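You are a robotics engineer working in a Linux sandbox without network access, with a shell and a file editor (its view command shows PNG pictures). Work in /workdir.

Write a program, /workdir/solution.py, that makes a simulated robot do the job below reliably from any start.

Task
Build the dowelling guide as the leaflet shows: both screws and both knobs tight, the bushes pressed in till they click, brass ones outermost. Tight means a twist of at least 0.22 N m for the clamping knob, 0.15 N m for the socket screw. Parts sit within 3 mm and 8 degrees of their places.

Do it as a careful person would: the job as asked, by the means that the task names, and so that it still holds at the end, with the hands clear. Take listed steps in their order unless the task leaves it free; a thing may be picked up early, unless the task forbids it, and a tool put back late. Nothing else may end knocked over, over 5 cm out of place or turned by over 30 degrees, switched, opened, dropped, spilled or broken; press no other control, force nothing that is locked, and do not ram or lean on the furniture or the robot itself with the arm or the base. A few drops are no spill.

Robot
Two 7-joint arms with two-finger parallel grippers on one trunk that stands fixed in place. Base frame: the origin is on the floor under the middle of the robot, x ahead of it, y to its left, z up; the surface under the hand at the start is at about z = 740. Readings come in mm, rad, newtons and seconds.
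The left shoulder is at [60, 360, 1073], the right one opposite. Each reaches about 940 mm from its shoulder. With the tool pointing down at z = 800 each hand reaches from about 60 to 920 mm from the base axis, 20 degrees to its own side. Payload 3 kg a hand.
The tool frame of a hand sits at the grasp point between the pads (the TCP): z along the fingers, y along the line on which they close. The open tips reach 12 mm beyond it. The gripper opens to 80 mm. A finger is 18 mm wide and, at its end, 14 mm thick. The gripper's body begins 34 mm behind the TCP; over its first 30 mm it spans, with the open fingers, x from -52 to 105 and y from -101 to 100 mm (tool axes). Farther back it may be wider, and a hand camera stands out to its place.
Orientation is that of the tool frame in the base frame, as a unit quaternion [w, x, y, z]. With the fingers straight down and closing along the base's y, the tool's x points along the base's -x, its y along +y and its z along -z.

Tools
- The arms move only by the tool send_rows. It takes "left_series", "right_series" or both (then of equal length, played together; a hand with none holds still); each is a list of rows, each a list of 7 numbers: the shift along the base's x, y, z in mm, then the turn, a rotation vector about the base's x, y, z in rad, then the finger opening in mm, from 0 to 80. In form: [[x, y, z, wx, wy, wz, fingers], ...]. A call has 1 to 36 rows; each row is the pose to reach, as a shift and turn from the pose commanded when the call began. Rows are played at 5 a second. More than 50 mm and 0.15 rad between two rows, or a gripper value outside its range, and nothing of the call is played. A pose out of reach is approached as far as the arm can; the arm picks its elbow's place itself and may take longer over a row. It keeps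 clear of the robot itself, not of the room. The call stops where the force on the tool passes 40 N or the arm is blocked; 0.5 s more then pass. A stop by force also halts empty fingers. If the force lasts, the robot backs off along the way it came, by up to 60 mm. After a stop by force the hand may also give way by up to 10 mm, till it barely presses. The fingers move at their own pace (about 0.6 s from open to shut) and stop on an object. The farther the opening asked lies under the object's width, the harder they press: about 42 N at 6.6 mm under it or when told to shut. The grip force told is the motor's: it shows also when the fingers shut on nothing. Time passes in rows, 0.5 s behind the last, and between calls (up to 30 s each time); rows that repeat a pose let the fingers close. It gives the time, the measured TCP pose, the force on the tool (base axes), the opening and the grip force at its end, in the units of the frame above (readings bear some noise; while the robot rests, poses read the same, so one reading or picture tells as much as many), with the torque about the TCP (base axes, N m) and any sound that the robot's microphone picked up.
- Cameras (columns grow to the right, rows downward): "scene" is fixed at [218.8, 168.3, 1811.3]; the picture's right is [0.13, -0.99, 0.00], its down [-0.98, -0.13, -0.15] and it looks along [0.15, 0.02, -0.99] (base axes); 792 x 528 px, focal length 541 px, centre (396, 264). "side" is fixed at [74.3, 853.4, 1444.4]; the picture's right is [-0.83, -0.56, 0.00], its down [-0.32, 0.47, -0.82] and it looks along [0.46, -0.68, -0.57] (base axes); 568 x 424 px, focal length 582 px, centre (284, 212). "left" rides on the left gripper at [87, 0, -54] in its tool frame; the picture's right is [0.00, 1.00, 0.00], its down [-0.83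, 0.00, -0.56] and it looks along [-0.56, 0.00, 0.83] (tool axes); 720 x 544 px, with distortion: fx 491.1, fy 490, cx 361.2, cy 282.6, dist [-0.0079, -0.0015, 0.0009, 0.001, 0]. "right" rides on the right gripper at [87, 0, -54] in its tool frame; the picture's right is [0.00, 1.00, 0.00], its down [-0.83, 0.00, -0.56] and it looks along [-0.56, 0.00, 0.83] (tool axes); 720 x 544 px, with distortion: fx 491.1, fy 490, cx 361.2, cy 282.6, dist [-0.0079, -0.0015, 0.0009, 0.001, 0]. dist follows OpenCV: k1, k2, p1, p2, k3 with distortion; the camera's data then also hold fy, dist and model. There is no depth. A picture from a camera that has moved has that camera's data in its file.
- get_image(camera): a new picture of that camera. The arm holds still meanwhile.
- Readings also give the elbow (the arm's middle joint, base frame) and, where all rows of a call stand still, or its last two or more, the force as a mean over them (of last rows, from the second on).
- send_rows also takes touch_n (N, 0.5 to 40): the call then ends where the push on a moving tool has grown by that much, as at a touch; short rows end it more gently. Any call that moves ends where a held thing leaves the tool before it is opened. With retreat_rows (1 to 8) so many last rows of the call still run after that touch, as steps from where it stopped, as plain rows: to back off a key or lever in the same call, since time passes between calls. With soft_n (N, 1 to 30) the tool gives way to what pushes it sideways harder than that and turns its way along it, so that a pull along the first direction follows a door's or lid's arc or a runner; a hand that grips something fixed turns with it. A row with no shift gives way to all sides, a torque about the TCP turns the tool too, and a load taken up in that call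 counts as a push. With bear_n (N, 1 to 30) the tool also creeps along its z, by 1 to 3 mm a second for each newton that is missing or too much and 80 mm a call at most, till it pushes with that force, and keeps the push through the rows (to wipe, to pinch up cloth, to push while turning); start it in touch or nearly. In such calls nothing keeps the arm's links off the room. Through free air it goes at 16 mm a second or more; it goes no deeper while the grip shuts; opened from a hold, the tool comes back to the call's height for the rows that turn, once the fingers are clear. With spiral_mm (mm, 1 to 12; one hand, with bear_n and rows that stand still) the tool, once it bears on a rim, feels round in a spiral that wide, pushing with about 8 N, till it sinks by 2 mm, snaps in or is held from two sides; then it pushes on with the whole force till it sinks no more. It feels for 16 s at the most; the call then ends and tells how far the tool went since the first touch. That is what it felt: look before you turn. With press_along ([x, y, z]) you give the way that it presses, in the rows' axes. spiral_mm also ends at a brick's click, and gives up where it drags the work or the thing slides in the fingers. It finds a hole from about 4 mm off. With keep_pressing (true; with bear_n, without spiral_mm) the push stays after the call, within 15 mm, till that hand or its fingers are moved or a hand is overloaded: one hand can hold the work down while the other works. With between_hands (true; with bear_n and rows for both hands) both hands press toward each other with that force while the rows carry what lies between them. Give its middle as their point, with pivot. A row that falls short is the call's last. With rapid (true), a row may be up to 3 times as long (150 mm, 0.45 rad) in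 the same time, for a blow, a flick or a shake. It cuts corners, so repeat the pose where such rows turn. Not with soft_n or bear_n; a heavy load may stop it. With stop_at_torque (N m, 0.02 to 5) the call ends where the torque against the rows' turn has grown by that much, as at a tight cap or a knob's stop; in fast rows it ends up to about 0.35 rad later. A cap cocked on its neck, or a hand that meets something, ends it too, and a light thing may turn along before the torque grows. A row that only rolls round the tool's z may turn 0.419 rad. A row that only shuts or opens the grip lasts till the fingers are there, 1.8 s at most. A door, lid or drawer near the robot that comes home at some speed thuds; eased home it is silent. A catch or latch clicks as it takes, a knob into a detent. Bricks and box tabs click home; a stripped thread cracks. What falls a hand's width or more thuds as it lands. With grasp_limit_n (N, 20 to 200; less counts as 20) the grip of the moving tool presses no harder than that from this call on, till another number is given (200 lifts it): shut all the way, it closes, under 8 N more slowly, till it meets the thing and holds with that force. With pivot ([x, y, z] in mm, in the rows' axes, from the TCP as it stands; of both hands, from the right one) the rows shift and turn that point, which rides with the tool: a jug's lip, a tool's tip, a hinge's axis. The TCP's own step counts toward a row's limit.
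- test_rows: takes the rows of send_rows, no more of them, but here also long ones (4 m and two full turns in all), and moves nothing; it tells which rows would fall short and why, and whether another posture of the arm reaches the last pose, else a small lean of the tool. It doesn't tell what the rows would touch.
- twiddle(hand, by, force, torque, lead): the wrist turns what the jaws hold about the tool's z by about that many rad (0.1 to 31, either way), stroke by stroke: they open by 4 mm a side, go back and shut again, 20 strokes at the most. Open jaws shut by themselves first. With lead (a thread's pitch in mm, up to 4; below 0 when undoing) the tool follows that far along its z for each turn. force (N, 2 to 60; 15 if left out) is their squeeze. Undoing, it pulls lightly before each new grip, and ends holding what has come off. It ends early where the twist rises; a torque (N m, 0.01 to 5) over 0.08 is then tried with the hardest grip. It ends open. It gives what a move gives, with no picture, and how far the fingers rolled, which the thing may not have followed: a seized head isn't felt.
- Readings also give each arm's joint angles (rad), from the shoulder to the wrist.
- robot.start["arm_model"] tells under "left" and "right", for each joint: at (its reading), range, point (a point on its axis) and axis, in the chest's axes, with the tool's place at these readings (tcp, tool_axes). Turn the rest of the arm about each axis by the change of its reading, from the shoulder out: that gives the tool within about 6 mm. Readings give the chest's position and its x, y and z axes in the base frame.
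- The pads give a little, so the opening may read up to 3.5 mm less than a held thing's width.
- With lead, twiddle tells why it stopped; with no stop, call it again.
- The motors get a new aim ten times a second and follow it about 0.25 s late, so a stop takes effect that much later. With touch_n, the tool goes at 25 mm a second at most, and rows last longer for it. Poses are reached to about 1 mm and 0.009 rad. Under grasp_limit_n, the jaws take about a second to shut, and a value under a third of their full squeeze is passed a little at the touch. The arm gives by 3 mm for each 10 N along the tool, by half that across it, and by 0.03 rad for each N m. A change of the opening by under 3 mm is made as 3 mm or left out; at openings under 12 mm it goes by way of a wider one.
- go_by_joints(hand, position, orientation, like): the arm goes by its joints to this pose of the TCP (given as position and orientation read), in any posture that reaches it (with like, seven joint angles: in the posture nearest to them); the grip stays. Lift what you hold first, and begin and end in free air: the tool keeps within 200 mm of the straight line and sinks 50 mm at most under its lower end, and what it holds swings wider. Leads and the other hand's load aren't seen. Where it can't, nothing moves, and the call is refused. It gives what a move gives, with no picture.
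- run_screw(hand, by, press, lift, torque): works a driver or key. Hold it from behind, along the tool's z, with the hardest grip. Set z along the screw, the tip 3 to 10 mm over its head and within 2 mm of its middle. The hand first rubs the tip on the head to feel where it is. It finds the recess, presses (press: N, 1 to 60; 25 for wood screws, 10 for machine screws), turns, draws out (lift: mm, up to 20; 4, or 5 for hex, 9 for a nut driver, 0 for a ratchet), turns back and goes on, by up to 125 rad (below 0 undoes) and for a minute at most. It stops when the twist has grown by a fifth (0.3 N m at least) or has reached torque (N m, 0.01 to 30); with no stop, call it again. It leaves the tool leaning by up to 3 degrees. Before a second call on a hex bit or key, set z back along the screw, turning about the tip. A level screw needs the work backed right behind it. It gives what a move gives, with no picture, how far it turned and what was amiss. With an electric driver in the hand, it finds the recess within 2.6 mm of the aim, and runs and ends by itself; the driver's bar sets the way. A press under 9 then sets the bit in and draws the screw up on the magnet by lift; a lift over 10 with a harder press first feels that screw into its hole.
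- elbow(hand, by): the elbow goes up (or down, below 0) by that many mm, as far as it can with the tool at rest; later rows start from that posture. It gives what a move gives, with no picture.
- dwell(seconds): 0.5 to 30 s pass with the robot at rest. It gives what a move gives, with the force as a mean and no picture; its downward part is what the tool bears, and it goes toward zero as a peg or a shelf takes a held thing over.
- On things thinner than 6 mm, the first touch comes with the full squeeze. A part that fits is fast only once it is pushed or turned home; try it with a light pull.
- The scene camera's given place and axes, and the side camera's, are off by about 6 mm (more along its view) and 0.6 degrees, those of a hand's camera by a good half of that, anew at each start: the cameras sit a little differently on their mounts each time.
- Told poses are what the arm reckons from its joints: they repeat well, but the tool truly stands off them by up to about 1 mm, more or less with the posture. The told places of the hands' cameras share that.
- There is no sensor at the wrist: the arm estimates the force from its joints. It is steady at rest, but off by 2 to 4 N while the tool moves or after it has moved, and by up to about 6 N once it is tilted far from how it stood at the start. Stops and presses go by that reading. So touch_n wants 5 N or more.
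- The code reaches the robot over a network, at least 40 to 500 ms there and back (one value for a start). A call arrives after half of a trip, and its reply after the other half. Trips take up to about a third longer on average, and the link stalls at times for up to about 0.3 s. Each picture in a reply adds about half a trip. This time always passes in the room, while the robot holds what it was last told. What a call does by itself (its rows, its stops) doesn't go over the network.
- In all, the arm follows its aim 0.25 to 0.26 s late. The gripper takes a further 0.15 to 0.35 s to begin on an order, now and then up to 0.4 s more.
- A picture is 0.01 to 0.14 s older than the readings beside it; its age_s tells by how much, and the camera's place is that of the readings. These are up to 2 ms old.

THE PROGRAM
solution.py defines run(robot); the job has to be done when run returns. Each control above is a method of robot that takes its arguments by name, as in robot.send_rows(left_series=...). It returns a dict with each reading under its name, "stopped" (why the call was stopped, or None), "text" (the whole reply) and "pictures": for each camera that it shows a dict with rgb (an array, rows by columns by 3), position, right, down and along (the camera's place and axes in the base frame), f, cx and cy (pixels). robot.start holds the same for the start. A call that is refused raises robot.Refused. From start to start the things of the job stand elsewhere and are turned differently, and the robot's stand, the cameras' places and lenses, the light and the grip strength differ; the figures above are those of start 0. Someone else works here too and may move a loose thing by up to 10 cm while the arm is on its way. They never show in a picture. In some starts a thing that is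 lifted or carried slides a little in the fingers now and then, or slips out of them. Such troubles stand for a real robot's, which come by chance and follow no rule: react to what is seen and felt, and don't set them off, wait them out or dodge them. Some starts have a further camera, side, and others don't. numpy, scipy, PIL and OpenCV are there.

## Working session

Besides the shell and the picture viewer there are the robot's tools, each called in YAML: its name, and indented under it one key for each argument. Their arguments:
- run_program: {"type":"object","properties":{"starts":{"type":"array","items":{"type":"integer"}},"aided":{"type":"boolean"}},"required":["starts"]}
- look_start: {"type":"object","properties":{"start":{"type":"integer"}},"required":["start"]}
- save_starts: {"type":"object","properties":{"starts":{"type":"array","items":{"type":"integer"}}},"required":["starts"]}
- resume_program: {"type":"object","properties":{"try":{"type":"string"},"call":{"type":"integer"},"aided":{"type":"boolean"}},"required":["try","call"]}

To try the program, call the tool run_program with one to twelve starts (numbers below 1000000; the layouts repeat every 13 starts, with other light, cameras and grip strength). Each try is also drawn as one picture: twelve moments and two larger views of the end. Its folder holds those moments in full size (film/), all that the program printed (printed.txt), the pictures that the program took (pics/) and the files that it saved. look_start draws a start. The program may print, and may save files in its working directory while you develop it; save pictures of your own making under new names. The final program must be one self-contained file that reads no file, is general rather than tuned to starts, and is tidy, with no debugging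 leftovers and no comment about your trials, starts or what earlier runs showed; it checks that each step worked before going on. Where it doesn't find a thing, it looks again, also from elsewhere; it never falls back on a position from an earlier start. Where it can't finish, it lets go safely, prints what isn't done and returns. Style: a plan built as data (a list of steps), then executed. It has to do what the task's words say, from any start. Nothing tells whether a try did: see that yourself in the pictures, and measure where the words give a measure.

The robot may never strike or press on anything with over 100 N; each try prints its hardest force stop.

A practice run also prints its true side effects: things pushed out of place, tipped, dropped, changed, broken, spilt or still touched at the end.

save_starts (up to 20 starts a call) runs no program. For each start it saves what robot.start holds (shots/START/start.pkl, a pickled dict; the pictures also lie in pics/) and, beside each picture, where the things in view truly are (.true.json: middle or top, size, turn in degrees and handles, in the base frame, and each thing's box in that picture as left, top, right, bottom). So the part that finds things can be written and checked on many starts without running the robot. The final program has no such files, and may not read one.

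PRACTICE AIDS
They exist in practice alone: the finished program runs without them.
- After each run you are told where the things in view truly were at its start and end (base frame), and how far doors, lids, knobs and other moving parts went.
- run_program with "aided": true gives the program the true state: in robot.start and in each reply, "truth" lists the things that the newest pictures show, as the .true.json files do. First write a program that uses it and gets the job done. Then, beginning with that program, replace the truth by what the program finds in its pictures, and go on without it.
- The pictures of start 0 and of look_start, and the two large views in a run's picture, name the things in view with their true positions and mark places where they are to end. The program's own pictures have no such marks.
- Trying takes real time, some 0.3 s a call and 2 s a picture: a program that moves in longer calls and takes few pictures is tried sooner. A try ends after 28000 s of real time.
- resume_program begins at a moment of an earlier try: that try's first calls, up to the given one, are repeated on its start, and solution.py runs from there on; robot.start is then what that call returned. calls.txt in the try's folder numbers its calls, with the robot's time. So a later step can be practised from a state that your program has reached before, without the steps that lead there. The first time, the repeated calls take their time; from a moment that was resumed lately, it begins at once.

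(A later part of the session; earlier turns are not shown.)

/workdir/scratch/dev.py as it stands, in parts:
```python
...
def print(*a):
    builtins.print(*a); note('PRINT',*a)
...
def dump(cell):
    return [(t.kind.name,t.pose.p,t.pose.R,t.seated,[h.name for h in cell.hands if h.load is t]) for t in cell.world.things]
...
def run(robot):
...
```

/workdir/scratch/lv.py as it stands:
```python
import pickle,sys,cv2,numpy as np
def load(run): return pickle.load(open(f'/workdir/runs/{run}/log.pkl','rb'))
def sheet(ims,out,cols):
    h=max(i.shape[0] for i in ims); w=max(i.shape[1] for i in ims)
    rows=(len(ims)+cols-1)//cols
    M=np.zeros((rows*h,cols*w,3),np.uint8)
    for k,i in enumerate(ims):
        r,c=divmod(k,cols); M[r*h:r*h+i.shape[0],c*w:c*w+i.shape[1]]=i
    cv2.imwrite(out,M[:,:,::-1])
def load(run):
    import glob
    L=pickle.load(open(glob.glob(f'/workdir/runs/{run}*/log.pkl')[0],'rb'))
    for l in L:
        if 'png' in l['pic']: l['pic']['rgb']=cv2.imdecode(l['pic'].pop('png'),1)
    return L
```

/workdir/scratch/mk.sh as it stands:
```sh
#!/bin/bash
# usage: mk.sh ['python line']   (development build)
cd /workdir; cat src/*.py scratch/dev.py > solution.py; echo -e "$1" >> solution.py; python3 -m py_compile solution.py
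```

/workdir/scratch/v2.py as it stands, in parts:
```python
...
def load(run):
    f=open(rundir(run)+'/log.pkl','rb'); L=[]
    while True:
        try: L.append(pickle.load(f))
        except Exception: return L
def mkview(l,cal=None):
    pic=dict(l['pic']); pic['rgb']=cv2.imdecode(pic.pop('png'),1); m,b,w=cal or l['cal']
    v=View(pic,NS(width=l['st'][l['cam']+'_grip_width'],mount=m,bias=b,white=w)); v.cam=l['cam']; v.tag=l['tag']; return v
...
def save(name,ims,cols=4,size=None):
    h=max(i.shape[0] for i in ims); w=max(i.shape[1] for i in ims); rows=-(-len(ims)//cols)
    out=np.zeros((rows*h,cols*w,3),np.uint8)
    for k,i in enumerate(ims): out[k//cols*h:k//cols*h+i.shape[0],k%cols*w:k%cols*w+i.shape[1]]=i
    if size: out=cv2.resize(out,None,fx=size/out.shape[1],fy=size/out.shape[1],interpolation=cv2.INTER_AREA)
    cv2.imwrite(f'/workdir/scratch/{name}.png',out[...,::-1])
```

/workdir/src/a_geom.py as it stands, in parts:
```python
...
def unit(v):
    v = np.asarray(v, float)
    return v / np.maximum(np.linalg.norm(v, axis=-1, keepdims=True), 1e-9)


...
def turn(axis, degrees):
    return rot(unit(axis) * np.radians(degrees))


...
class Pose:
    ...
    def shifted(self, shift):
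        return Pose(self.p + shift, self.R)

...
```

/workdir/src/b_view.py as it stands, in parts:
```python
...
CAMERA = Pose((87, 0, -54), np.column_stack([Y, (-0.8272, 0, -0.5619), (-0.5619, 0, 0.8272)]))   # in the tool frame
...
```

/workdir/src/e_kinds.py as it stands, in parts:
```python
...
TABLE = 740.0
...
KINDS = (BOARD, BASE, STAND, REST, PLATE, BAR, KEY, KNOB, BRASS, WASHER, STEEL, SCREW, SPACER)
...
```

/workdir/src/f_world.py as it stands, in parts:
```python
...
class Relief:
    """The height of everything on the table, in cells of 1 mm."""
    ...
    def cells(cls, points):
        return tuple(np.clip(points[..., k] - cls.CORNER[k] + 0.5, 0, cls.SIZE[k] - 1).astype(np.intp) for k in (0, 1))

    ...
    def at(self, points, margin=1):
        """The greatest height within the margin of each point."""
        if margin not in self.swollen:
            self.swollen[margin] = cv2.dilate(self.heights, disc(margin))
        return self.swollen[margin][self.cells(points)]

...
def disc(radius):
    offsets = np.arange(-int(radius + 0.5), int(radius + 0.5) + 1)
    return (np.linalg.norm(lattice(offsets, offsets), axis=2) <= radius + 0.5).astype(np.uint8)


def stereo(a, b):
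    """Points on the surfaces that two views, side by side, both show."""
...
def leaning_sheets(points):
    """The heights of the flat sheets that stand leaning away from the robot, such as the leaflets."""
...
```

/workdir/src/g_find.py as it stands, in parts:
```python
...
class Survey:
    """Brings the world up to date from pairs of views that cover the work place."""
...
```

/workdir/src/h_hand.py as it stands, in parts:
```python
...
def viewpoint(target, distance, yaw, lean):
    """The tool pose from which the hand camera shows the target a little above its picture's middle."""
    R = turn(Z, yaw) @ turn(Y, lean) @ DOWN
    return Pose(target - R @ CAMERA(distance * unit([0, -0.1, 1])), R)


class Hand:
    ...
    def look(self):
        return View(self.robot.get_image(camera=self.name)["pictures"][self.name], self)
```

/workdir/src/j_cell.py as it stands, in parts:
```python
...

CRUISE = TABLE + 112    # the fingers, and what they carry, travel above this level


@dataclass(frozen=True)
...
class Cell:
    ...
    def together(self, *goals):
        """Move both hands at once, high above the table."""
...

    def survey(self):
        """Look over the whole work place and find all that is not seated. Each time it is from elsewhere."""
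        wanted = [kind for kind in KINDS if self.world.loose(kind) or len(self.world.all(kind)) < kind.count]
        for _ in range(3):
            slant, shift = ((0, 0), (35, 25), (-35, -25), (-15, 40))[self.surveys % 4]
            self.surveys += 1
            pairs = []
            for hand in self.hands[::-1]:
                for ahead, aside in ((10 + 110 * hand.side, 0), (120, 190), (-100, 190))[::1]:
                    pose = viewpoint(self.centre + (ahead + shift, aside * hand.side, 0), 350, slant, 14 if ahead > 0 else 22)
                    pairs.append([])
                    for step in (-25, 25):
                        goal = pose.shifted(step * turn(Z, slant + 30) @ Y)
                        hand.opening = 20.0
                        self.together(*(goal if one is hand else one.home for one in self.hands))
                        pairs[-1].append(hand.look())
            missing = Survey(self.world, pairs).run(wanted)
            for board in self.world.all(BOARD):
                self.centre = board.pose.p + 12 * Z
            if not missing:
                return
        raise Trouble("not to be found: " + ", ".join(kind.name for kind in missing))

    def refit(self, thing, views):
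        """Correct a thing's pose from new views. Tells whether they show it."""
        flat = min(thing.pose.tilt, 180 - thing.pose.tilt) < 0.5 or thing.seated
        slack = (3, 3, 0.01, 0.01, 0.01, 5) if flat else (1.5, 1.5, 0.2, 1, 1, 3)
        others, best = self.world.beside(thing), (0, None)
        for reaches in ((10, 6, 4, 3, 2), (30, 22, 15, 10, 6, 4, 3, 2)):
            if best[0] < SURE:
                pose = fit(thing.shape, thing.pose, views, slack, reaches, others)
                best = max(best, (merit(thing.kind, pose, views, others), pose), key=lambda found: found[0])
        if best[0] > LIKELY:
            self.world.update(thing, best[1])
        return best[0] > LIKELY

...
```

View /workdir/scratch/o.png

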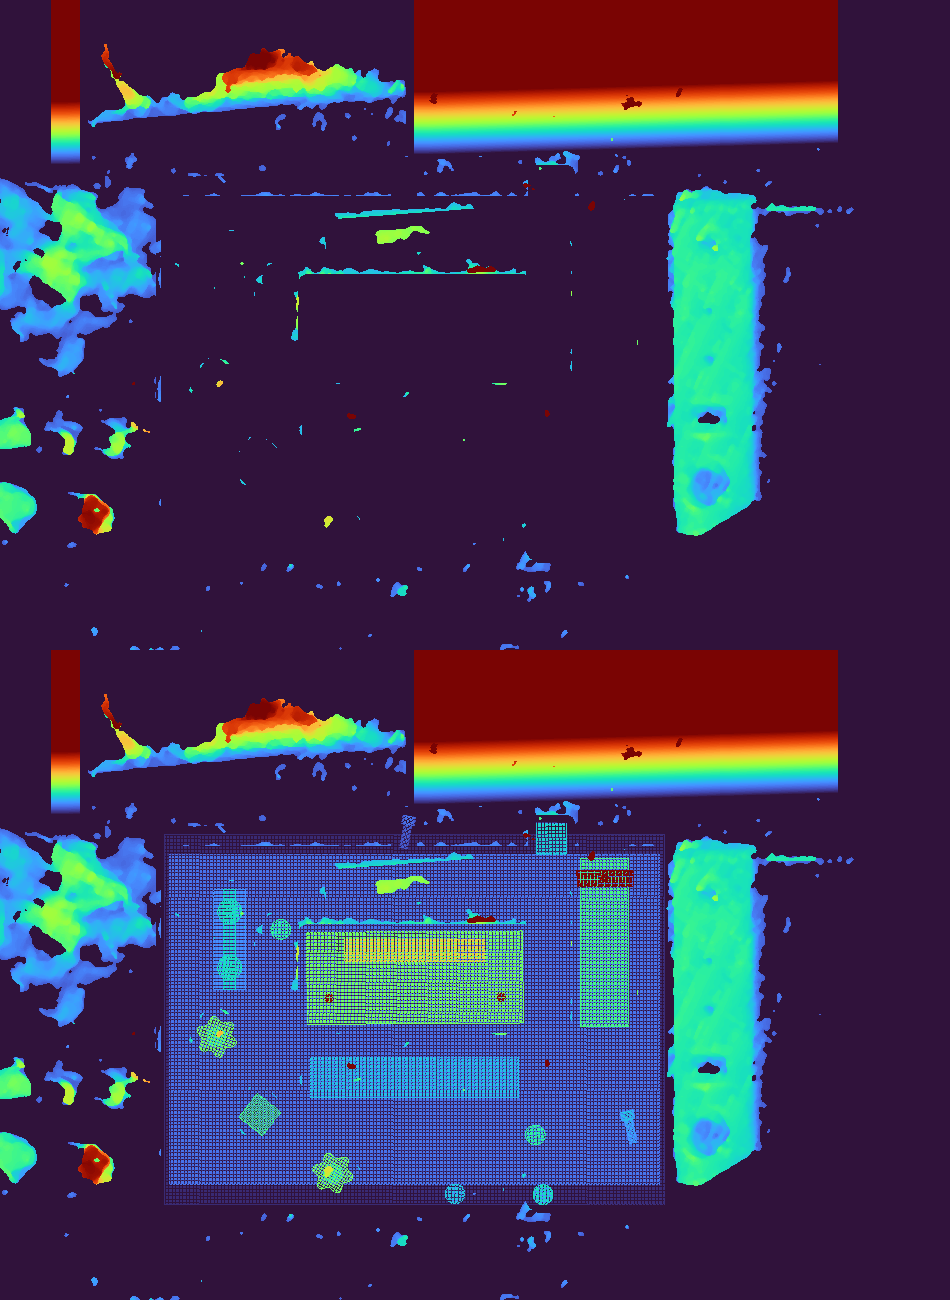

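```bash
cd /workdir; cat > scratch/u3.py <<'E'
exec(open('/workdir/scratch/v2.py').read())
def relimg(h):
    im=cv2.applyColorMap(np.clip((h-740)*3,0,255).astype(np.uint8),cv2.COLORMAP_TURBO)[...,::-1]
    return im[100:750,200:1150][::-1,::-1]
L=[l for l in load('019') if l['tag']=='survey']+[l for l in load('020') if l['tag']=='survey'][:24]
ims=[]
for k in range(4):
    V=[mkview(l) for l in L[12*k:12*k+12]]; t=time.process_time()
    P=[stereo(a,b) for a,b in zip(V[::2],V[1::2])]; t1=time.process_time()
    pickle.dump(P,open(f'scratch/P{k}.pkl','wb'))
    layers=np.full((len(P),430,620),np.nan,np.float32)
    for layer,p in zip(layers,P):
        p=p[(p[:,2]>TABLE-12)&(p[:,2]<TABLE+250)]
        np.fmax.at(layer,tuple(c//2 for c in Relief.cells(p)),p[:,2].astype(np.float32))
    s=np.sort(layers,0); n=np.isfinite(layers).sum(0)
    h=np.nan_to_num(np.take_along_axis(s,np.maximum(n-1,0)[None]//2,0)[0],nan=TABLE)
    h=cv2.morphologyEx(cv2.medianBlur(h,3),cv2.MORPH_OPEN,disc(2))
    h=cv2.resize(h,None,fx=2,fy=2,interpolation=cv2.INTER_NEAREST)
    t2=time.process_time()
    sh=leaning_sheets(np.vstack(P))
    print(t1-t,t2-t1,time.process_time()-t2)
    ims+=[relimg(h),relimg(sh)]
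save('o',ims,2,1400)
E
python3 scratch/u3.py
```

```text
1.7762949350000001 0.06489974499999995 0.06647471500000002
1.6695576790000004 0.07833971999999978 0.0456601120000002
1.608098311 0.06360336599999972 0.03219971700000013
1.4956566040000006 0.07054756299999987 0.0975387320000003
```

View /workdir/scratch/o.png

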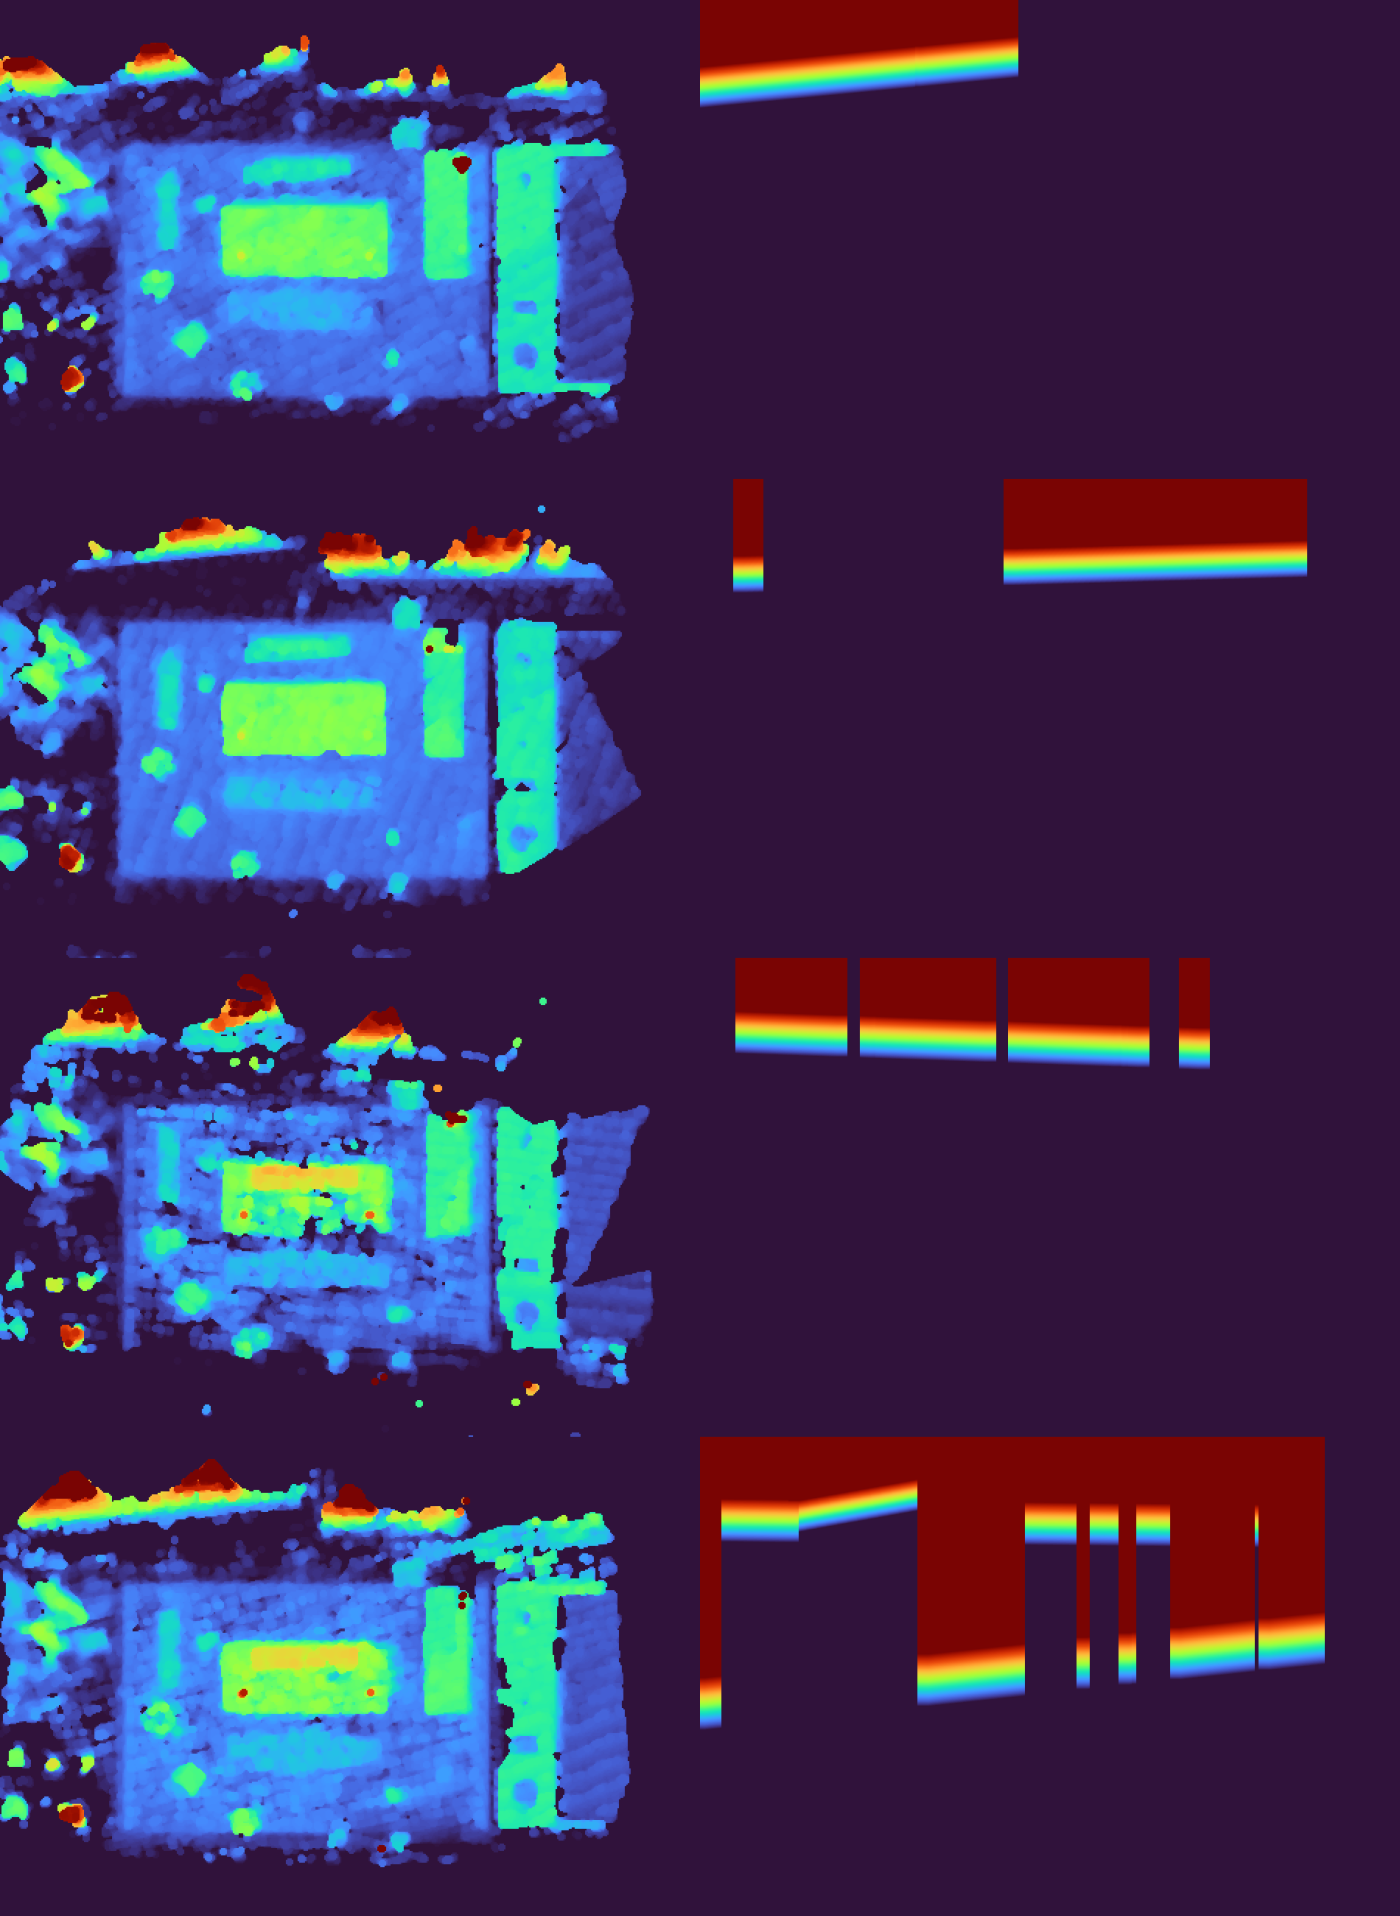

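```bash
cd /workdir; python3 - <<'E'
import re
p='src/j_cell.py'; s=open(p).read()
a=s.index('    def survey(self):'); b=s.index('    def refit(self')
s=s[:a]+'''    def photograph(self):
        """Pairs of views that cover the work place and the leaflets. Each time they are from elsewhere."""
        slant, shift = ((0, 0), (30, 25), (-30, -25), (-12, 40))[self.surveys % 4]
        self.surveys += 1
        pairs = []
        for hand in self.hands[::-1]:
            hand.opening = 20.0
            for target, *aim in (((10 + 110 * hand.side + shift, 0, 0), 350, slant, 18 - 4 * hand.side),
                                 ((300, 150, 100), 400, 0, -18), ((120 + shift, 190, 0), 350, slant, 14),
                                 ((-100 + shift, 190, 0), 350, slant, 22)):
                pose = viewpoint(self.centre + np.multiply(target, (1, hand.side, 1)), *aim)
                across = unit(np.cross((pose @ CAMERA).axis, ACROSS_GRAIN))
                pairs.append([])
                for step in (-25, 25):
                    self.together(*(pose.shifted(step * across) if one is hand else one.home for one in self.hands))
                    pairs[-1].append(hand.look())
        return pairs

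    def survey(self):
        Survey(self.world, self.photograph()).run(KINDS)

'''+s[b:]
s=s.replace("travel above this level\n","travel above this level\nACROSS_GRAIN = turn(Z, 40) @ X  # stereo needs its baseline slanted to the grain of the wood\n")
open(p,'w').write(s)
E
scratch/mk.sh 'Cell.survey=lambda s:(s.photograph(),s.photograph())\ndef _lr(c): c.calibrate(); c.survey()\nPLAN[0]=("look",_lr); Cell.key_seat=None\nUNTIL=1'
```

```text
(no output)
```

run_program:
  starts: [14,15,16,17,18,19,20,21,22,23,24,25]
  aided: true

```text
start 14: the program ran to its end; ended at 106 s after 87 calls; force stops 0; side effects: none; picture: runs/021_start14/film.png
truly, at the start (base frame, mm): dowelling guide base middle [539.0, 47.0, 788.0], turned -79.0 degrees; aluminium stop bar middle [670.0, 105.0, 752.0], turned -92.0 degrees; blue guide plate middle [432.0, 65.0, 757.0], turned -90.0 degrees; spacer block middle [329.0, 210.0, 763.0], turned 40.0 degrees; wide washer middle [542.0, 250.0, 767.0], turned -90.0 degrees; spacer block middle [319.0, -166.0, 761.0], turned 107.0 degrees; wide washer middle [598.0, 250.0, 767.0], turned -90.0 degrees; clamping knob middle [474.0, 245.0, 765.0], turned -98.0 degrees; socket screw middle [295.0, -80.0, 746.0], turned -61.0 degrees; clamping knob middle [366.0, 40.0, 765.0], turned -173.0 degrees; socket screw middle [522.0, -92.0, 757.0], turned -108.0 degrees; brass bush middle [448.0, -149.0, 762.0], turned -112.0 degrees; steel bush middle [313.0, 298.0, 753.0], turned -65.0 degrees; steel bush middle [283.0, 143.0, 750.0], turned 68.0 degrees; brass bush middle [647.0, -38.0, 762.0], turned -90.0 degrees; small oil bottle middle [346.0, 381.0, 781.0], turned -90.0 degrees
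truly, at the end (base frame, mm): dowelling guide base middle [539.0, 47.0, 788.0], turned -79.0 degrees; aluminium stop bar middle [670.0, 105.0, 752.0], turned -92.0 degrees; blue guide plate middle [432.0, 65.0, 757.0], turned -90.0 degrees; spacer block middle [329.0, 210.0, 763.0], turned 40.0 degrees; wide washer middle [542.0, 250.0, 767.0], turned -90.0 degrees; spacer block middle [319.0, -166.0, 761.0], turned 107.0 degrees; wide washer middle [598.0, 250.0, 767.0], turned -90.0 degrees; clamping knob middle [474.0, 245.0, 765.0], turned -98.0 degrees; socket screw middle [295.0, -80.0, 746.0], turned -61.0 degrees; clamping knob middle [366.0, 40.0, 765.0], turned -173.0 degrees; socket screw middle [522.0, -92.0, 757.0], turned -108.0 degrees; brass bush middle [448.0, -149.0, 762.0], turned -112.0 degrees; steel bush middle [313.0, 298.0, 753.0], turned -65.0 degrees; steel bush middle [283.0, 143.0, 750.0], turned 68.0 degrees; brass bush middle [647.0, -38.0, 762.0], turned -90.0 degrees; forked post middle [380.0, -511.0, 750.0], turned 0.0 degrees
The dowelling guide is built.
calls 87 sim 105.8 real 144 cpu 4

start 15: the program ran to its end; ended at 143 s after 87 calls; force stops 0; side effects: none; picture: runs/021_start15/film.png
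truly, at the start (base frame, mm): dowelling guide base middle [581.0, -85.0, 788.0], turned -90.0 degrees; aluminium stop bar middle [675.0, -85.0, 761.0], turned -90.0 degrees; blue guide plate middle [482.0, -85.0, 757.0], turned -90.0 degrees; spacer block middle [717.0, 129.0, 758.0], turned -151.0 degrees; wide washer middle [592.0, 100.0, 767.0], turned -90.0 degrees; spacer block middle [359.0, -296.0, 754.0], turned 177.0 degrees; wide washer middle [648.0, 100.0, 767.0], turned -90.0 degrees; clamping knob middle [471.0, 154.0, 765.0], turned -150.0 degrees; socket screw middle [489.0, -217.0, 757.0], turned -173.0 degrees; clamping knob middle [340.0, -142.0, 759.0], turned -93.0 degrees; socket screw middle [567.0, 62.0, 757.0], turned 61.0 degrees; brass bush middle [496.0, 82.0, 762.0], turned 37.0 degrees; steel bush middle [425.0, 87.0, 762.0], turned -16.0 degrees; steel bush middle [435.0, -195.0, 762.0], turned 89.0 degrees; brass bush middle [603.0, 50.0, 762.0], turned -112.0 degrees; t-handle hex key middle [682.0, -275.0, 810.0], turned -90.0 degrees
truly, at the end (base frame, mm): dowelling guide base middle [581.0, -85.0, 788.0], turned -90.0 degrees; aluminium stop bar middle [675.0, -85.0, 761.0], turned -90.0 degrees; blue guide plate middle [482.0, -85.0, 757.0], turned -90.0 degrees; spacer block middle [717.0, 129.0, 758.0], turned -151.0 degrees; wide washer middle [592.0, 100.0, 767.0], turned -90.0 degrees; spacer block middle [359.0, -296.0, 754.0], turned 177.0 degrees; wide washer middle [648.0, 100.0, 767.0], turned -90.0 degrees; clamping knob middle [471.0, 154.0, 765.0], turned -150.0 degrees; socket screw middle [489.0, -217.0, 757.0], turned -173.0 degrees; clamping knob middle [340.0, -142.0, 759.0], turned -93.0 degrees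; socket screw middle [567.0, 62.0, 757.0], turned 61.0 degrees; brass bush middle [496.0, 82.0, 762.0], turned 37.0 degrees; steel bush middle [425.0, 87.0, 762.0], turned -16.0 degrees; steel bush middle [435.0, -195.0, 762.0], turned 89.0 degrees; brass bush middle [603.0, 50.0, 762.0], turned -112.0 degrees; dark filler stick middle [466.0, 207.0, 765.0], turned 90.0 degrees
The dowelling guide is built.
calls 87 sim 142.1 real 160 cpu 4

start 16: the program ran to its end; ended at 108 s after 87 calls; force stops 0; side effects: none; picture: runs/021_start16/film.png
truly, at the start (base frame, mm): dowelling guide base middle [481.0, 115.0, 788.0], turned -90.0 degrees; aluminium stop bar middle [575.0, 115.0, 761.0], turned -90.0 degrees; blue guide plate middle [382.0, 115.0, 757.0], turned -90.0 degrees; spacer block middle [269.0, 324.0, 761.0], turned 65.0 degrees; wide washer middle [492.0, 300.0, 767.0], turned -90.0 degrees; spacer block middle [310.0, -50.0, 763.0], turned -85.0 degrees; wide washer middle [548.0, 300.0, 767.0], turned -90.0 degrees; clamping knob middle [365.0, 260.0, 765.0], turned 93.0 degrees; socket screw middle [643.0, 145.0, 745.0], turned 52.0 degrees; clamping knob middle [646.0, -1.0, 755.0], turned -103.0 degrees; socket screw middle [262.0, 143.0, 748.0], turned -55.0 degrees; brass bush middle [581.0, 230.0, 762.0], turned -57.0 degrees; steel bush middle [265.0, -58.0, 753.0], turned 126.0 degrees; steel bush middle [239.0, 10.0, 750.0], turned 15.0 degrees; brass bush middle [263.0, 184.0, 753.0], turned -29.0 degrees; t-handle hex key middle [582.0, -75.0, 810.0], turned -90.0 degrees
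truly, at the end (base frame, mm): dowelling guide base middle [481.0, 115.0, 788.0], turned -90.0 degrees; aluminium stop bar middle [575.0, 115.0, 761.0], turned -90.0 degrees; blue guide plate middle [382.0, 115.0, 757.0], turned -90.0 degrees; spacer block middle [269.0, 324.0, 761.0], turned 65.0 degrees; wide washer middle [492.0, 300.0, 767.0], turned -90.0 degrees; spacer block middle [310.0, -50.0, 763.0], turned -85.0 degrees; wide washer middle [548.0, 300.0, 767.0], turned -90.0 degrees; clamping knob middle [365.0, 260.0, 765.0], turned 93.0 degrees; socket screw middle [643.0, 145.0, 745.0], turned 52.0 degrees; clamping knob middle [646.0, -1.0, 755.0], turned -103.0 degrees; socket screw middle [262.0, 143.0, 748.0], turned -55.0 degrees; brass bush middle [581.0, 230.0, 762.0], turned -57.0 degrees; steel bush middle [265.0, -58.0, 753.0], turned 126.0 degrees; steel bush middle [239.0, 10.0, 750.0], turned 15.0 degrees; brass bush middle [263.0, 184.0, 753.0], turned -29.0 degrees; forked post middle [330.0, -461.0, 750.0], turned 0.0 degrees
The dowelling guide is built.
calls 87 sim 108.1 real 137 cpu 4

start 17: the program ran to its end; ended at 127 s after 87 calls; force stops 0; side effects: none; picture: runs/021_start17/film.png
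truly, at the start (base frame, mm): dowelling guide base middle [531.0, -85.0, 788.0], turned -90.0 degrees; aluminium stop bar middle [641.0, -48.0, 761.0], turned 54.0 degrees; blue guide plate middle [432.0, -85.0, 757.0], turned -90.0 degrees; spacer block middle [341.0, 48.0, 763.0], turned 158.0 degrees; wide washer middle [542.0, 100.0, 767.0], turned -90.0 degrees; spacer block middle [359.0, -190.0, 763.0], turned -10.0 degrees; wide washer middle [598.0, 100.0, 767.0], turned -90.0 degrees; clamping knob middle [405.0, 146.0, 765.0], turned 76.0 degrees; socket screw middle [672.0, -143.0, 748.0], turned -99.0 degrees; clamping knob middle [342.0, -247.0, 765.0], turned -117.0 degrees; socket screw middle [542.0, -231.0, 757.0], turned -30.0 degrees; brass bush middle [604.0, 51.0, 762.0], turned -111.0 degrees; steel bush middle [290.0, -77.0, 750.0], turned -14.0 degrees; steel bush middle [334.0, -147.0, 762.0], turned -95.0 degrees; brass bush middle [665.0, -208.0, 753.0], turned -107.0 degrees; t-handle hex key middle [632.0, -275.0, 810.0], turned -90.0 degrees
truly, at the end (base frame, mm): dowelling guide base middle [531.0, -85.0, 788.0], turned -90.0 degrees; aluminium stop bar middle [641.0, -48.0, 761.0], turned 54.0 degrees; blue guide plate middle [432.0, -85.0, 757.0], turned -90.0 degrees; spacer block middle [341.0, 48.0, 763.0], turned 158.0 degrees; wide washer middle [542.0, 100.0, 767.0], turned -90.0 degrees; spacer block middle [359.0, -190.0, 763.0], turned -10.0 degrees; wide washer middle [598.0, 100.0, 767.0], turned -90.0 degrees; clamping knob middle [405.0, 146.0, 765.0], turned 76.0 degrees; socket screw middle [672.0, -143.0, 748.0], turned -99.0 degrees; clamping knob middle [342.0, -247.0, 765.0], turned -117.0 degrees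; socket screw middle [542.0, -231.0, 757.0], turned -30.0 degrees; brass bush middle [604.0, 51.0, 762.0], turned -111.0 degrees; steel bush middle [290.0, -77.0, 750.0], turned -14.0 degrees; steel bush middle [334.0, -147.0, 762.0], turned -95.0 degrees; brass bush middle [665.0, -208.0, 753.0], turned -107.0 degrees; dark filler stick middle [416.0, 207.0, 765.0], turned 90.0 degrees
The dowelling guide is built.
calls 87 sim 126.3 real 152 cpu 4

start 18: the program ran to its end; ended at 106 s after 87 calls; force stops 0; side effects: none; picture: runs/021_start18/film.png
truly, at the start (base frame, mm): dowelling guide base middle [531.0, 65.0, 788.0], turned -90.0 degrees; aluminium stop bar middle [643.0, 112.0, 761.0], turned -71.0 degrees; blue guide plate middle [432.0, 65.0, 757.0], turned -90.0 degrees; spacer block middle [313.0, 188.0, 758.0], turned 134.0 degrees; wide washer middle [542.0, 250.0, 767.0], turned -90.0 degrees; spacer block middle [299.0, 126.0, 753.0], turned 14.0 degrees; wide washer middle [598.0, 250.0, 767.0], turned -90.0 degrees; clamping knob middle [415.0, 299.0, 765.0], turned 45.0 degrees; socket screw middle [460.0, -170.0, 757.0], turned -179.0 degrees; clamping knob middle [447.0, -92.0, 765.0], turned 100.0 degrees; socket screw middle [611.0, -44.0, 757.0], turned -11.0 degrees; brass bush middle [284.0, 60.0, 750.0], turned -109.0 degrees; steel bush middle [338.0, -18.0, 762.0], turned 13.0 degrees; steel bush middle [460.0, 199.0, 762.0], turned 98.0 degrees; brass bush middle [673.0, 2.0, 753.0], turned -97.0 degrees; t-handle hex key middle [632.0, -125.0, 810.0], turned -90.0 degrees
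truly, at the end (base frame, mm): dowelling guide base middle [531.0, 65.0, 788.0], turned -90.0 degrees; aluminium stop bar middle [643.0, 112.0, 761.0], turned -71.0 degrees; blue guide plate middle [432.0, 65.0, 757.0], turned -90.0 degrees; spacer block middle [313.0, 188.0, 758.0], turned 134.0 degrees; wide washer middle [542.0, 250.0, 767.0], turned -90.0 degrees; spacer block middle [299.0, 126.0, 753.0], turned 14.0 degrees; wide washer middle [598.0, 250.0, 767.0], turned -90.0 degrees; clamping knob middle [415.0, 299.0, 765.0], turned 45.0 degrees; socket screw middle [460.0, -170.0, 757.0], turned -179.0 degrees; clamping knob middle [447.0, -92.0, 765.0], turned 100.0 degrees; socket screw middle [611.0, -44.0, 757.0], turned -11.0 degrees; brass bush middle [284.0, 60.0, 750.0], turned -109.0 degrees; steel bush middle [338.0, -18.0, 762.0], turned 13.0 degrees; steel bush middle [460.0, 199.0, 762.0], turned 98.0 degrees; brass bush middle [673.0, 2.0, 753.0], turned -97.0 degrees; forked post middle [380.0, -511.0, 750.0], turned 0.0 degrees
The dowelling guide is built.
calls 87 sim 105.7 real 139 cpu 4

start 19: the program ran to its end; ended at 123 s after 87 calls; force stops 0; side effects: none; picture: runs/021_start19/film.png
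truly, at the start (base frame, mm): dowelling guide base middle [531.0, -35.0, 788.0], turned -90.0 degrees; aluminium stop bar middle [625.0, -35.0, 761.0], turned -90.0 degrees; blue guide plate middle [432.0, -35.0, 757.0], turned -90.0 degrees; spacer block middle [308.0, 103.0, 754.0], turned -94.0 degrees; wide washer middle [542.0, 150.0, 767.0], turned -90.0 degrees; spacer block middle [425.0, -209.0, 763.0], turned 33.0 degrees; wide washer middle [598.0, 150.0, 767.0], turned -90.0 degrees; clamping knob middle [315.0, 183.0, 756.0], turned 82.0 degrees; socket screw middle [540.0, -191.0, 757.0], turned 179.0 degrees; clamping knob middle [312.0, -114.0, 756.0], turned -88.0 degrees; socket screw middle [618.0, -146.0, 757.0], turned 92.0 degrees; brass bush middle [375.0, 170.0, 762.0], turned 78.0 degrees; steel bush middle [339.0, -2.0, 762.0], turned 79.0 degrees; steel bush middle [356.0, -43.0, 762.0], turned -90.0 degrees; brass bush middle [500.0, -172.0, 762.0], turned -55.0 degrees; t-handle hex key middle [632.0, -225.0, 810.0], turned -90.0 degrees
truly, at the end (base frame, mm): dowelling guide base middle [531.0, -35.0, 788.0], turned -90.0 degrees; aluminium stop bar middle [625.0, -35.0, 761.0], turned -90.0 degrees; blue guide plate middle [432.0, -35.0, 757.0], turned -90.0 degrees; spacer block middle [308.0, 103.0, 754.0], turned -94.0 degrees; wide washer middle [542.0, 150.0, 767.0], turned -90.0 degrees; spacer block middle [425.0, -209.0, 763.0], turned 33.0 degrees; wide washer middle [598.0, 150.0, 767.0], turned -90.0 degrees; clamping knob middle [315.0, 183.0, 756.0], turned 82.0 degrees; socket screw middle [540.0, -191.0, 757.0], turned 179.0 degrees; clamping knob middle [312.0, -114.0, 756.0], turned -88.0 degrees; socket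 screw middle [618.0, -146.0, 757.0], turned 92.0 degrees; brass bush middle [375.0, 170.0, 762.0], turned 78.0 degrees; steel bush middle [339.0, -2.0, 762.0], turned 79.0 degrees; steel bush middle [356.0, -43.0, 762.0], turned -90.0 degrees; brass bush middle [500.0, -172.0, 762.0], turned -55.0 degrees; dark filler stick middle [416.0, 257.0, 765.0], turned 90.0 degrees
The dowelling guide is built.
calls 87 sim 122.4 real 150 cpu 4

start 20: the program ran to its end; ended at 100 s after 87 calls; force stops 0; side effects: none; picture: runs/021_start20/film.png
truly, at the start (base frame, mm): dowelling guide base middle [531.0, 65.0, 788.0], turned -90.0 degrees; aluminium stop bar middle [625.0, 65.0, 761.0], turned -90.0 degrees; blue guide plate middle [432.0, 65.0, 757.0], turned -90.0 degrees; spacer block middle [350.0, 266.0, 763.0], turned 83.0 degrees; wide washer middle [542.0, 250.0, 767.0], turned -90.0 degrees; spacer block middle [365.0, -3.0, 763.0], turned 12.0 degrees; wide washer middle [598.0, 250.0, 767.0], turned -90.0 degrees; clamping knob middle [409.0, 287.0, 765.0], turned -46.0 degrees; socket screw middle [604.0, -47.0, 757.0], turned 45.0 degrees; clamping knob middle [438.0, -84.0, 765.0], turned 44.0 degrees; socket screw middle [671.0, 62.0, 746.0], turned -77.0 degrees; brass bush middle [419.0, -170.0, 762.0], turned 133.0 degrees; steel bush middle [501.0, 205.0, 762.0], turned -67.0 degrees; steel bush middle [330.0, 95.0, 762.0], turned 5.0 degrees; brass bush middle [427.0, 198.0, 762.0], turned -94.0 degrees; t-handle hex key middle [632.0, -125.0, 810.0], turned -90.0 degrees
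truly, at the end (base frame, mm): dowelling guide base middle [531.0, 65.0, 788.0], turned -90.0 degrees; aluminium stop bar middle [625.0, 65.0, 761.0], turned -90.0 degrees; blue guide plate middle [432.0, 65.0, 757.0], turned -90.0 degrees; spacer block middle [350.0, 266.0, 763.0], turned 83.0 degrees; wide washer middle [542.0, 250.0, 767.0], turned -90.0 degrees; spacer block middle [365.0, -3.0, 763.0], turned 12.0 degrees; wide washer middle [598.0, 250.0, 767.0], turned -90.0 degrees; clamping knob middle [409.0, 287.0, 765.0], turned -46.0 degrees; socket screw middle [604.0, -47.0, 757.0], turned 45.0 degrees; clamping knob middle [438.0, -84.0, 765.0], turned 44.0 degrees; socket screw middle [671.0, 62.0, 746.0], turned -77.0 degrees; brass bush middle [419.0, -170.0, 762.0], turned 133.0 degrees; steel bush middle [501.0, 205.0, 762.0], turned -67.0 degrees; steel bush middle [330.0, 95.0, 762.0], turned 5.0 degrees; brass bush middle [427.0, 198.0, 762.0], turned -94.0 degrees; forked post middle [380.0, -511.0, 750.0], turned 0.0 degrees
The dowelling guide is built.
calls 87 sim 99.8 real 139 cpu 4

start 21: the program ran to its end; ended at 102 s after 87 calls; force stops 0; side effects: none; picture: runs/021_start21/film.png
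truly, at the start (base frame, mm): dowelling guide base middle [581.0, -85.0, 788.0], turned -90.0 degrees; aluminium stop bar middle [700.0, -84.0, 761.0], turned -96.0 degrees; blue guide plate middle [482.0, -85.0, 757.0], turned -90.0 degrees; spacer block middle [507.0, 56.0, 763.0], turned 14.0 degrees; wide washer middle [592.0, 100.0, 767.0], turned -90.0 degrees; spacer block middle [410.0, -176.0, 763.0], turned -175.0 degrees; wide washer middle [648.0, 100.0, 767.0], turned -90.0 degrees; clamping knob middle [530.0, 117.0, 765.0], turned -89.0 degrees; socket screw middle [651.0, 47.0, 757.0], turned 24.0 degrees; clamping knob middle [411.0, -45.0, 765.0], turned -76.0 degrees; socket screw middle [452.0, -293.0, 757.0], turned 98.0 degrees; brass bush middle [428.0, 123.0, 762.0], turned -27.0 degrees; steel bush middle [655.0, -63.0, 762.0], turned -103.0 degrees; steel bush middle [384.0, -302.0, 762.0], turned 133.0 degrees; brass bush middle [361.0, -145.0, 753.0], turned -83.0 degrees; t-handle hex key middle [682.0, -275.0, 810.0], turned -90.0 degrees
truly, at the end (base frame, mm): dowelling guide base middle [581.0, -85.0, 788.0], turned -90.0 degrees; aluminium stop bar middle [700.0, -84.0, 761.0], turned -96.0 degrees; blue guide plate middle [482.0, -85.0, 757.0], turned -90.0 degrees; spacer block middle [507.0, 56.0, 763.0], turned 14.0 degrees; wide washer middle [592.0, 100.0, 767.0], turned -90.0 degrees; spacer block middle [410.0, -176.0, 763.0], turned -175.0 degrees; wide washer middle [648.0, 100.0, 767.0], turned -90.0 degrees; clamping knob middle [530.0, 117.0, 765.0], turned -89.0 degrees; socket screw middle [651.0, 47.0, 757.0], turned 24.0 degrees; clamping knob middle [411.0, -45.0, 765.0], turned -76.0 degrees; socket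 screw middle [452.0, -293.0, 757.0], turned 98.0 degrees; brass bush middle [428.0, 123.0, 762.0], turned -27.0 degrees; steel bush middle [655.0, -63.0, 762.0], turned -103.0 degrees; steel bush middle [384.0, -302.0, 762.0], turned 133.0 degrees; brass bush middle [361.0, -145.0, 753.0], turned -83.0 degrees; dark filler stick middle [466.0, 207.0, 765.0], turned 90.0 degrees
The dowelling guide is built.
calls 87 sim 101.5 real 139 cpu 4

start 22: the program ran to its end; ended at 116 s after 87 calls; force stops 0; side effects: none; picture: runs/021_start22/film.png
truly, at the start (base frame, mm): dowelling guide base middle [581.0, -35.0, 788.0], turned -90.0 degrees; aluminium stop bar middle [675.0, -35.0, 761.0], turned -90.0 degrees; blue guide plate middle [482.0, -35.0, 757.0], turned -90.0 degrees; spacer block middle [418.0, 78.0, 763.0], turned 122.0 degrees; wide washer middle [592.0, 150.0, 767.0], turned -90.0 degrees; spacer block middle [409.0, -234.0, 763.0], turned -174.0 degrees; wide washer middle [648.0, 150.0, 767.0], turned -90.0 degrees; clamping knob middle [519.0, 116.0, 765.0], turned -163.0 degrees; socket screw middle [594.0, -271.0, 757.0], turned -124.0 degrees; clamping knob middle [411.0, -8.0, 765.0], turned -41.0 degrees; socket screw middle [481.0, -243.0, 757.0], turned 33.0 degrees; brass bush middle [697.0, 63.0, 762.0], turned -21.0 degrees; steel bush middle [647.0, 101.0, 762.0], turned 150.0 degrees; steel bush middle [436.0, -169.0, 762.0], turned -126.0 degrees; brass bush middle [763.0, -90.0, 750.0], turned 158.0 degrees; t-handle hex key middle [682.0, -225.0, 810.0], turned -90.0 degrees
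truly, at the end (base frame, mm): dowelling guide base middle [581.0, -35.0, 788.0], turned -90.0 degrees; aluminium stop bar middle [675.0, -35.0, 761.0], turned -90.0 degrees; blue guide plate middle [482.0, -35.0, 757.0], turned -90.0 degrees; spacer block middle [418.0, 78.0, 763.0], turned 122.0 degrees; wide washer middle [592.0, 150.0, 767.0], turned -90.0 degrees; spacer block middle [409.0, -234.0, 763.0], turned -174.0 degrees; wide washer middle [648.0, 150.0, 767.0], turned -90.0 degrees; clamping knob middle [519.0, 116.0, 765.0], turned -163.0 degrees; socket screw middle [594.0, -271.0, 757.0], turned -124.0 degrees; clamping knob middle [411.0, -8.0, 765.0], turned -41.0 degrees; socket screw middle [481.0, -243.0, 757.0], turned 33.0 degrees; brass bush middle [697.0, 63.0, 762.0], turned -21.0 degrees; steel bush middle [647.0, 101.0, 762.0], turned 150.0 degrees; steel bush middle [436.0, -169.0, 762.0], turned -126.0 degrees; brass bush middle [763.0, -90.0, 750.0], turned 158.0 degrees; dark filler stick middle [466.0, 257.0, 765.0], turned 90.0 degrees
The dowelling guide is built.
calls 87 sim 115.3 real 140 cpu 4

start 23: the program ran to its end; ended at 98 s after 87 calls; force stops 0; side effects: none; picture: runs/021_start23/film.png
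truly, at the start (base frame, mm): 
truly, at the end (base frame, mm): 
The dowelling guide is built.
calls 87 sim 97.7 real 135 cpu 4

start 24: the program ran to its end; ended at 97 s after 87 calls; force stops 0; side effects: none; picture: runs/021_start24/film.png
truly, at the start (base frame, mm): dowelling guide base middle [481.0, 65.0, 788.0], turned -90.0 degrees; aluminium stop bar middle [590.0, 47.0, 761.0], turned 70.0 degrees; blue guide plate middle [382.0, 65.0, 757.0], turned -90.0 degrees; spacer block middle [252.0, 50.0, 754.0], turned -141.0 degrees; wide washer middle [492.0, 250.0, 767.0], turned -90.0 degrees; spacer block middle [261.0, -65.0, 758.0], turned -62.0 degrees; wide washer middle [548.0, 250.0, 767.0], turned -90.0 degrees; clamping knob middle [346.0, 297.0, 765.0], turned 134.0 degrees; socket screw middle [565.0, -55.0, 757.0], turned -51.0 degrees; clamping knob middle [305.0, -157.0, 765.0], turned -31.0 degrees; socket screw middle [250.0, -125.0, 747.0], turned 148.0 degrees; brass bush middle [569.0, 207.0, 762.0], turned 21.0 degrees; steel bush middle [513.0, 202.0, 762.0], turned 28.0 degrees; steel bush middle [383.0, -115.0, 762.0], turned -98.0 degrees; brass bush middle [262.0, 327.0, 749.0], turned 7.0 degrees; t-handle hex key middle [582.0, -125.0, 810.0], turned -90.0 degrees
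truly, at the end (base frame, mm): dowelling guide base middle [481.0, 65.0, 788.0], turned -90.0 degrees; aluminium stop bar middle [590.0, 47.0, 761.0], turned 70.0 degrees; blue guide plate middle [382.0, 65.0, 757.0], turned -90.0 degrees; spacer block middle [252.0, 50.0, 754.0], turned -141.0 degrees; wide washer middle [492.0, 250.0, 767.0], turned -90.0 degrees; spacer block middle [261.0, -65.0, 758.0], turned -62.0 degrees; wide washer middle [548.0, 250.0, 767.0], turned -90.0 degrees; clamping knob middle [346.0, 297.0, 765.0], turned 134.0 degrees; socket screw middle [565.0, -55.0, 757.0], turned -51.0 degrees; clamping knob middle [305.0, -157.0, 765.0], turned -31.0 degrees; socket screw middle [250.0, -125.0, 747.0], turned 148.0 degrees; brass bush middle [569.0, 207.0, 762.0], turned 21.0 degrees; steel bush middle [513.0, 202.0, 762.0], turned 28.0 degrees; steel bush middle [383.0, -115.0, 762.0], turned -98.0 degrees; brass bush middle [262.0, 327.0, 749.0], turned 7.0 degrees; forked post middle [330.0, -511.0, 750.0], turned 0.0 degrees
The dowelling guide is built.
calls 87 sim 97.2 real 132 cpu 4

start 25: the program ran to its end; ended at 108 s after 87 calls; force stops 0; side effects: none; picture: runs/021_start25/film.png
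truly, at the start (base frame, mm): dowelling guide base middle [581.0, -85.0, 788.0], turned -90.0 degrees; aluminium stop bar middle [675.0, -85.0, 761.0], turned -90.0 degrees; blue guide plate middle [482.0, -85.0, 757.0], turned -90.0 degrees; spacer block middle [384.0, 49.0, 763.0], turned 113.0 degrees; wide washer middle [592.0, 100.0, 767.0], turned -90.0 degrees; spacer block middle [408.0, -279.0, 763.0], turned -110.0 degrees; wide washer middle [648.0, 100.0, 767.0], turned -90.0 degrees; clamping knob middle [475.0, 157.0, 765.0], turned -124.0 degrees; socket screw middle [370.0, -161.0, 753.0], turned 165.0 degrees; clamping knob middle [492.0, -303.0, 765.0], turned -86.0 degrees; socket screw middle [436.0, -141.0, 757.0], turned -131.0 degrees; brass bush middle [392.0, -88.0, 762.0], turned 0.0 degrees; steel bush middle [674.0, -183.0, 762.0], turned -124.0 degrees; steel bush middle [356.0, -281.0, 753.0], turned -103.0 degrees; brass bush middle [430.0, 30.0, 762.0], turned -21.0 degrees; dark filler stick middle [466.0, 207.0, 765.0], turned 90.0 degrees
truly, at the end (base frame, mm): dowelling guide base middle [581.0, -85.0, 788.0], turned -90.0 degrees; aluminium stop bar middle [675.0, -85.0, 761.0], turned -90.0 degrees; blue guide plate middle [482.0, -85.0, 757.0], turned -90.0 degrees; spacer block middle [384.0, 49.0, 763.0], turned 113.0 degrees; wide washer middle [592.0, 100.0, 767.0], turned -90.0 degrees; spacer block middle [408.0, -279.0, 763.0], turned -110.0 degrees; wide washer middle [648.0, 100.0, 767.0], turned -90.0 degrees; clamping knob middle [475.0, 157.0, 765.0], turned -124.0 degrees; socket screw middle [370.0, -161.0, 753.0], turned 165.0 degrees; clamping knob middle [492.0, -303.0, 765.0], turned -86.0 degrees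; socket screw middle [436.0, -141.0, 757.0], turned -131.0 degrees; brass bush middle [392.0, -88.0, 762.0], turned 0.0 degrees; steel bush middle [674.0, -183.0, 762.0], turned -124.0 degrees; steel bush middle [356.0, -281.0, 753.0], turned -103.0 degrees; brass bush middle [430.0, 30.0, 762.0], turned -21.0 degrees; dark filler stick middle [466.0, 207.0, 765.0], turned 90.0 degrees
The dowelling guide is built.
calls 87 sim 107.9 real 143 cpu 4
```

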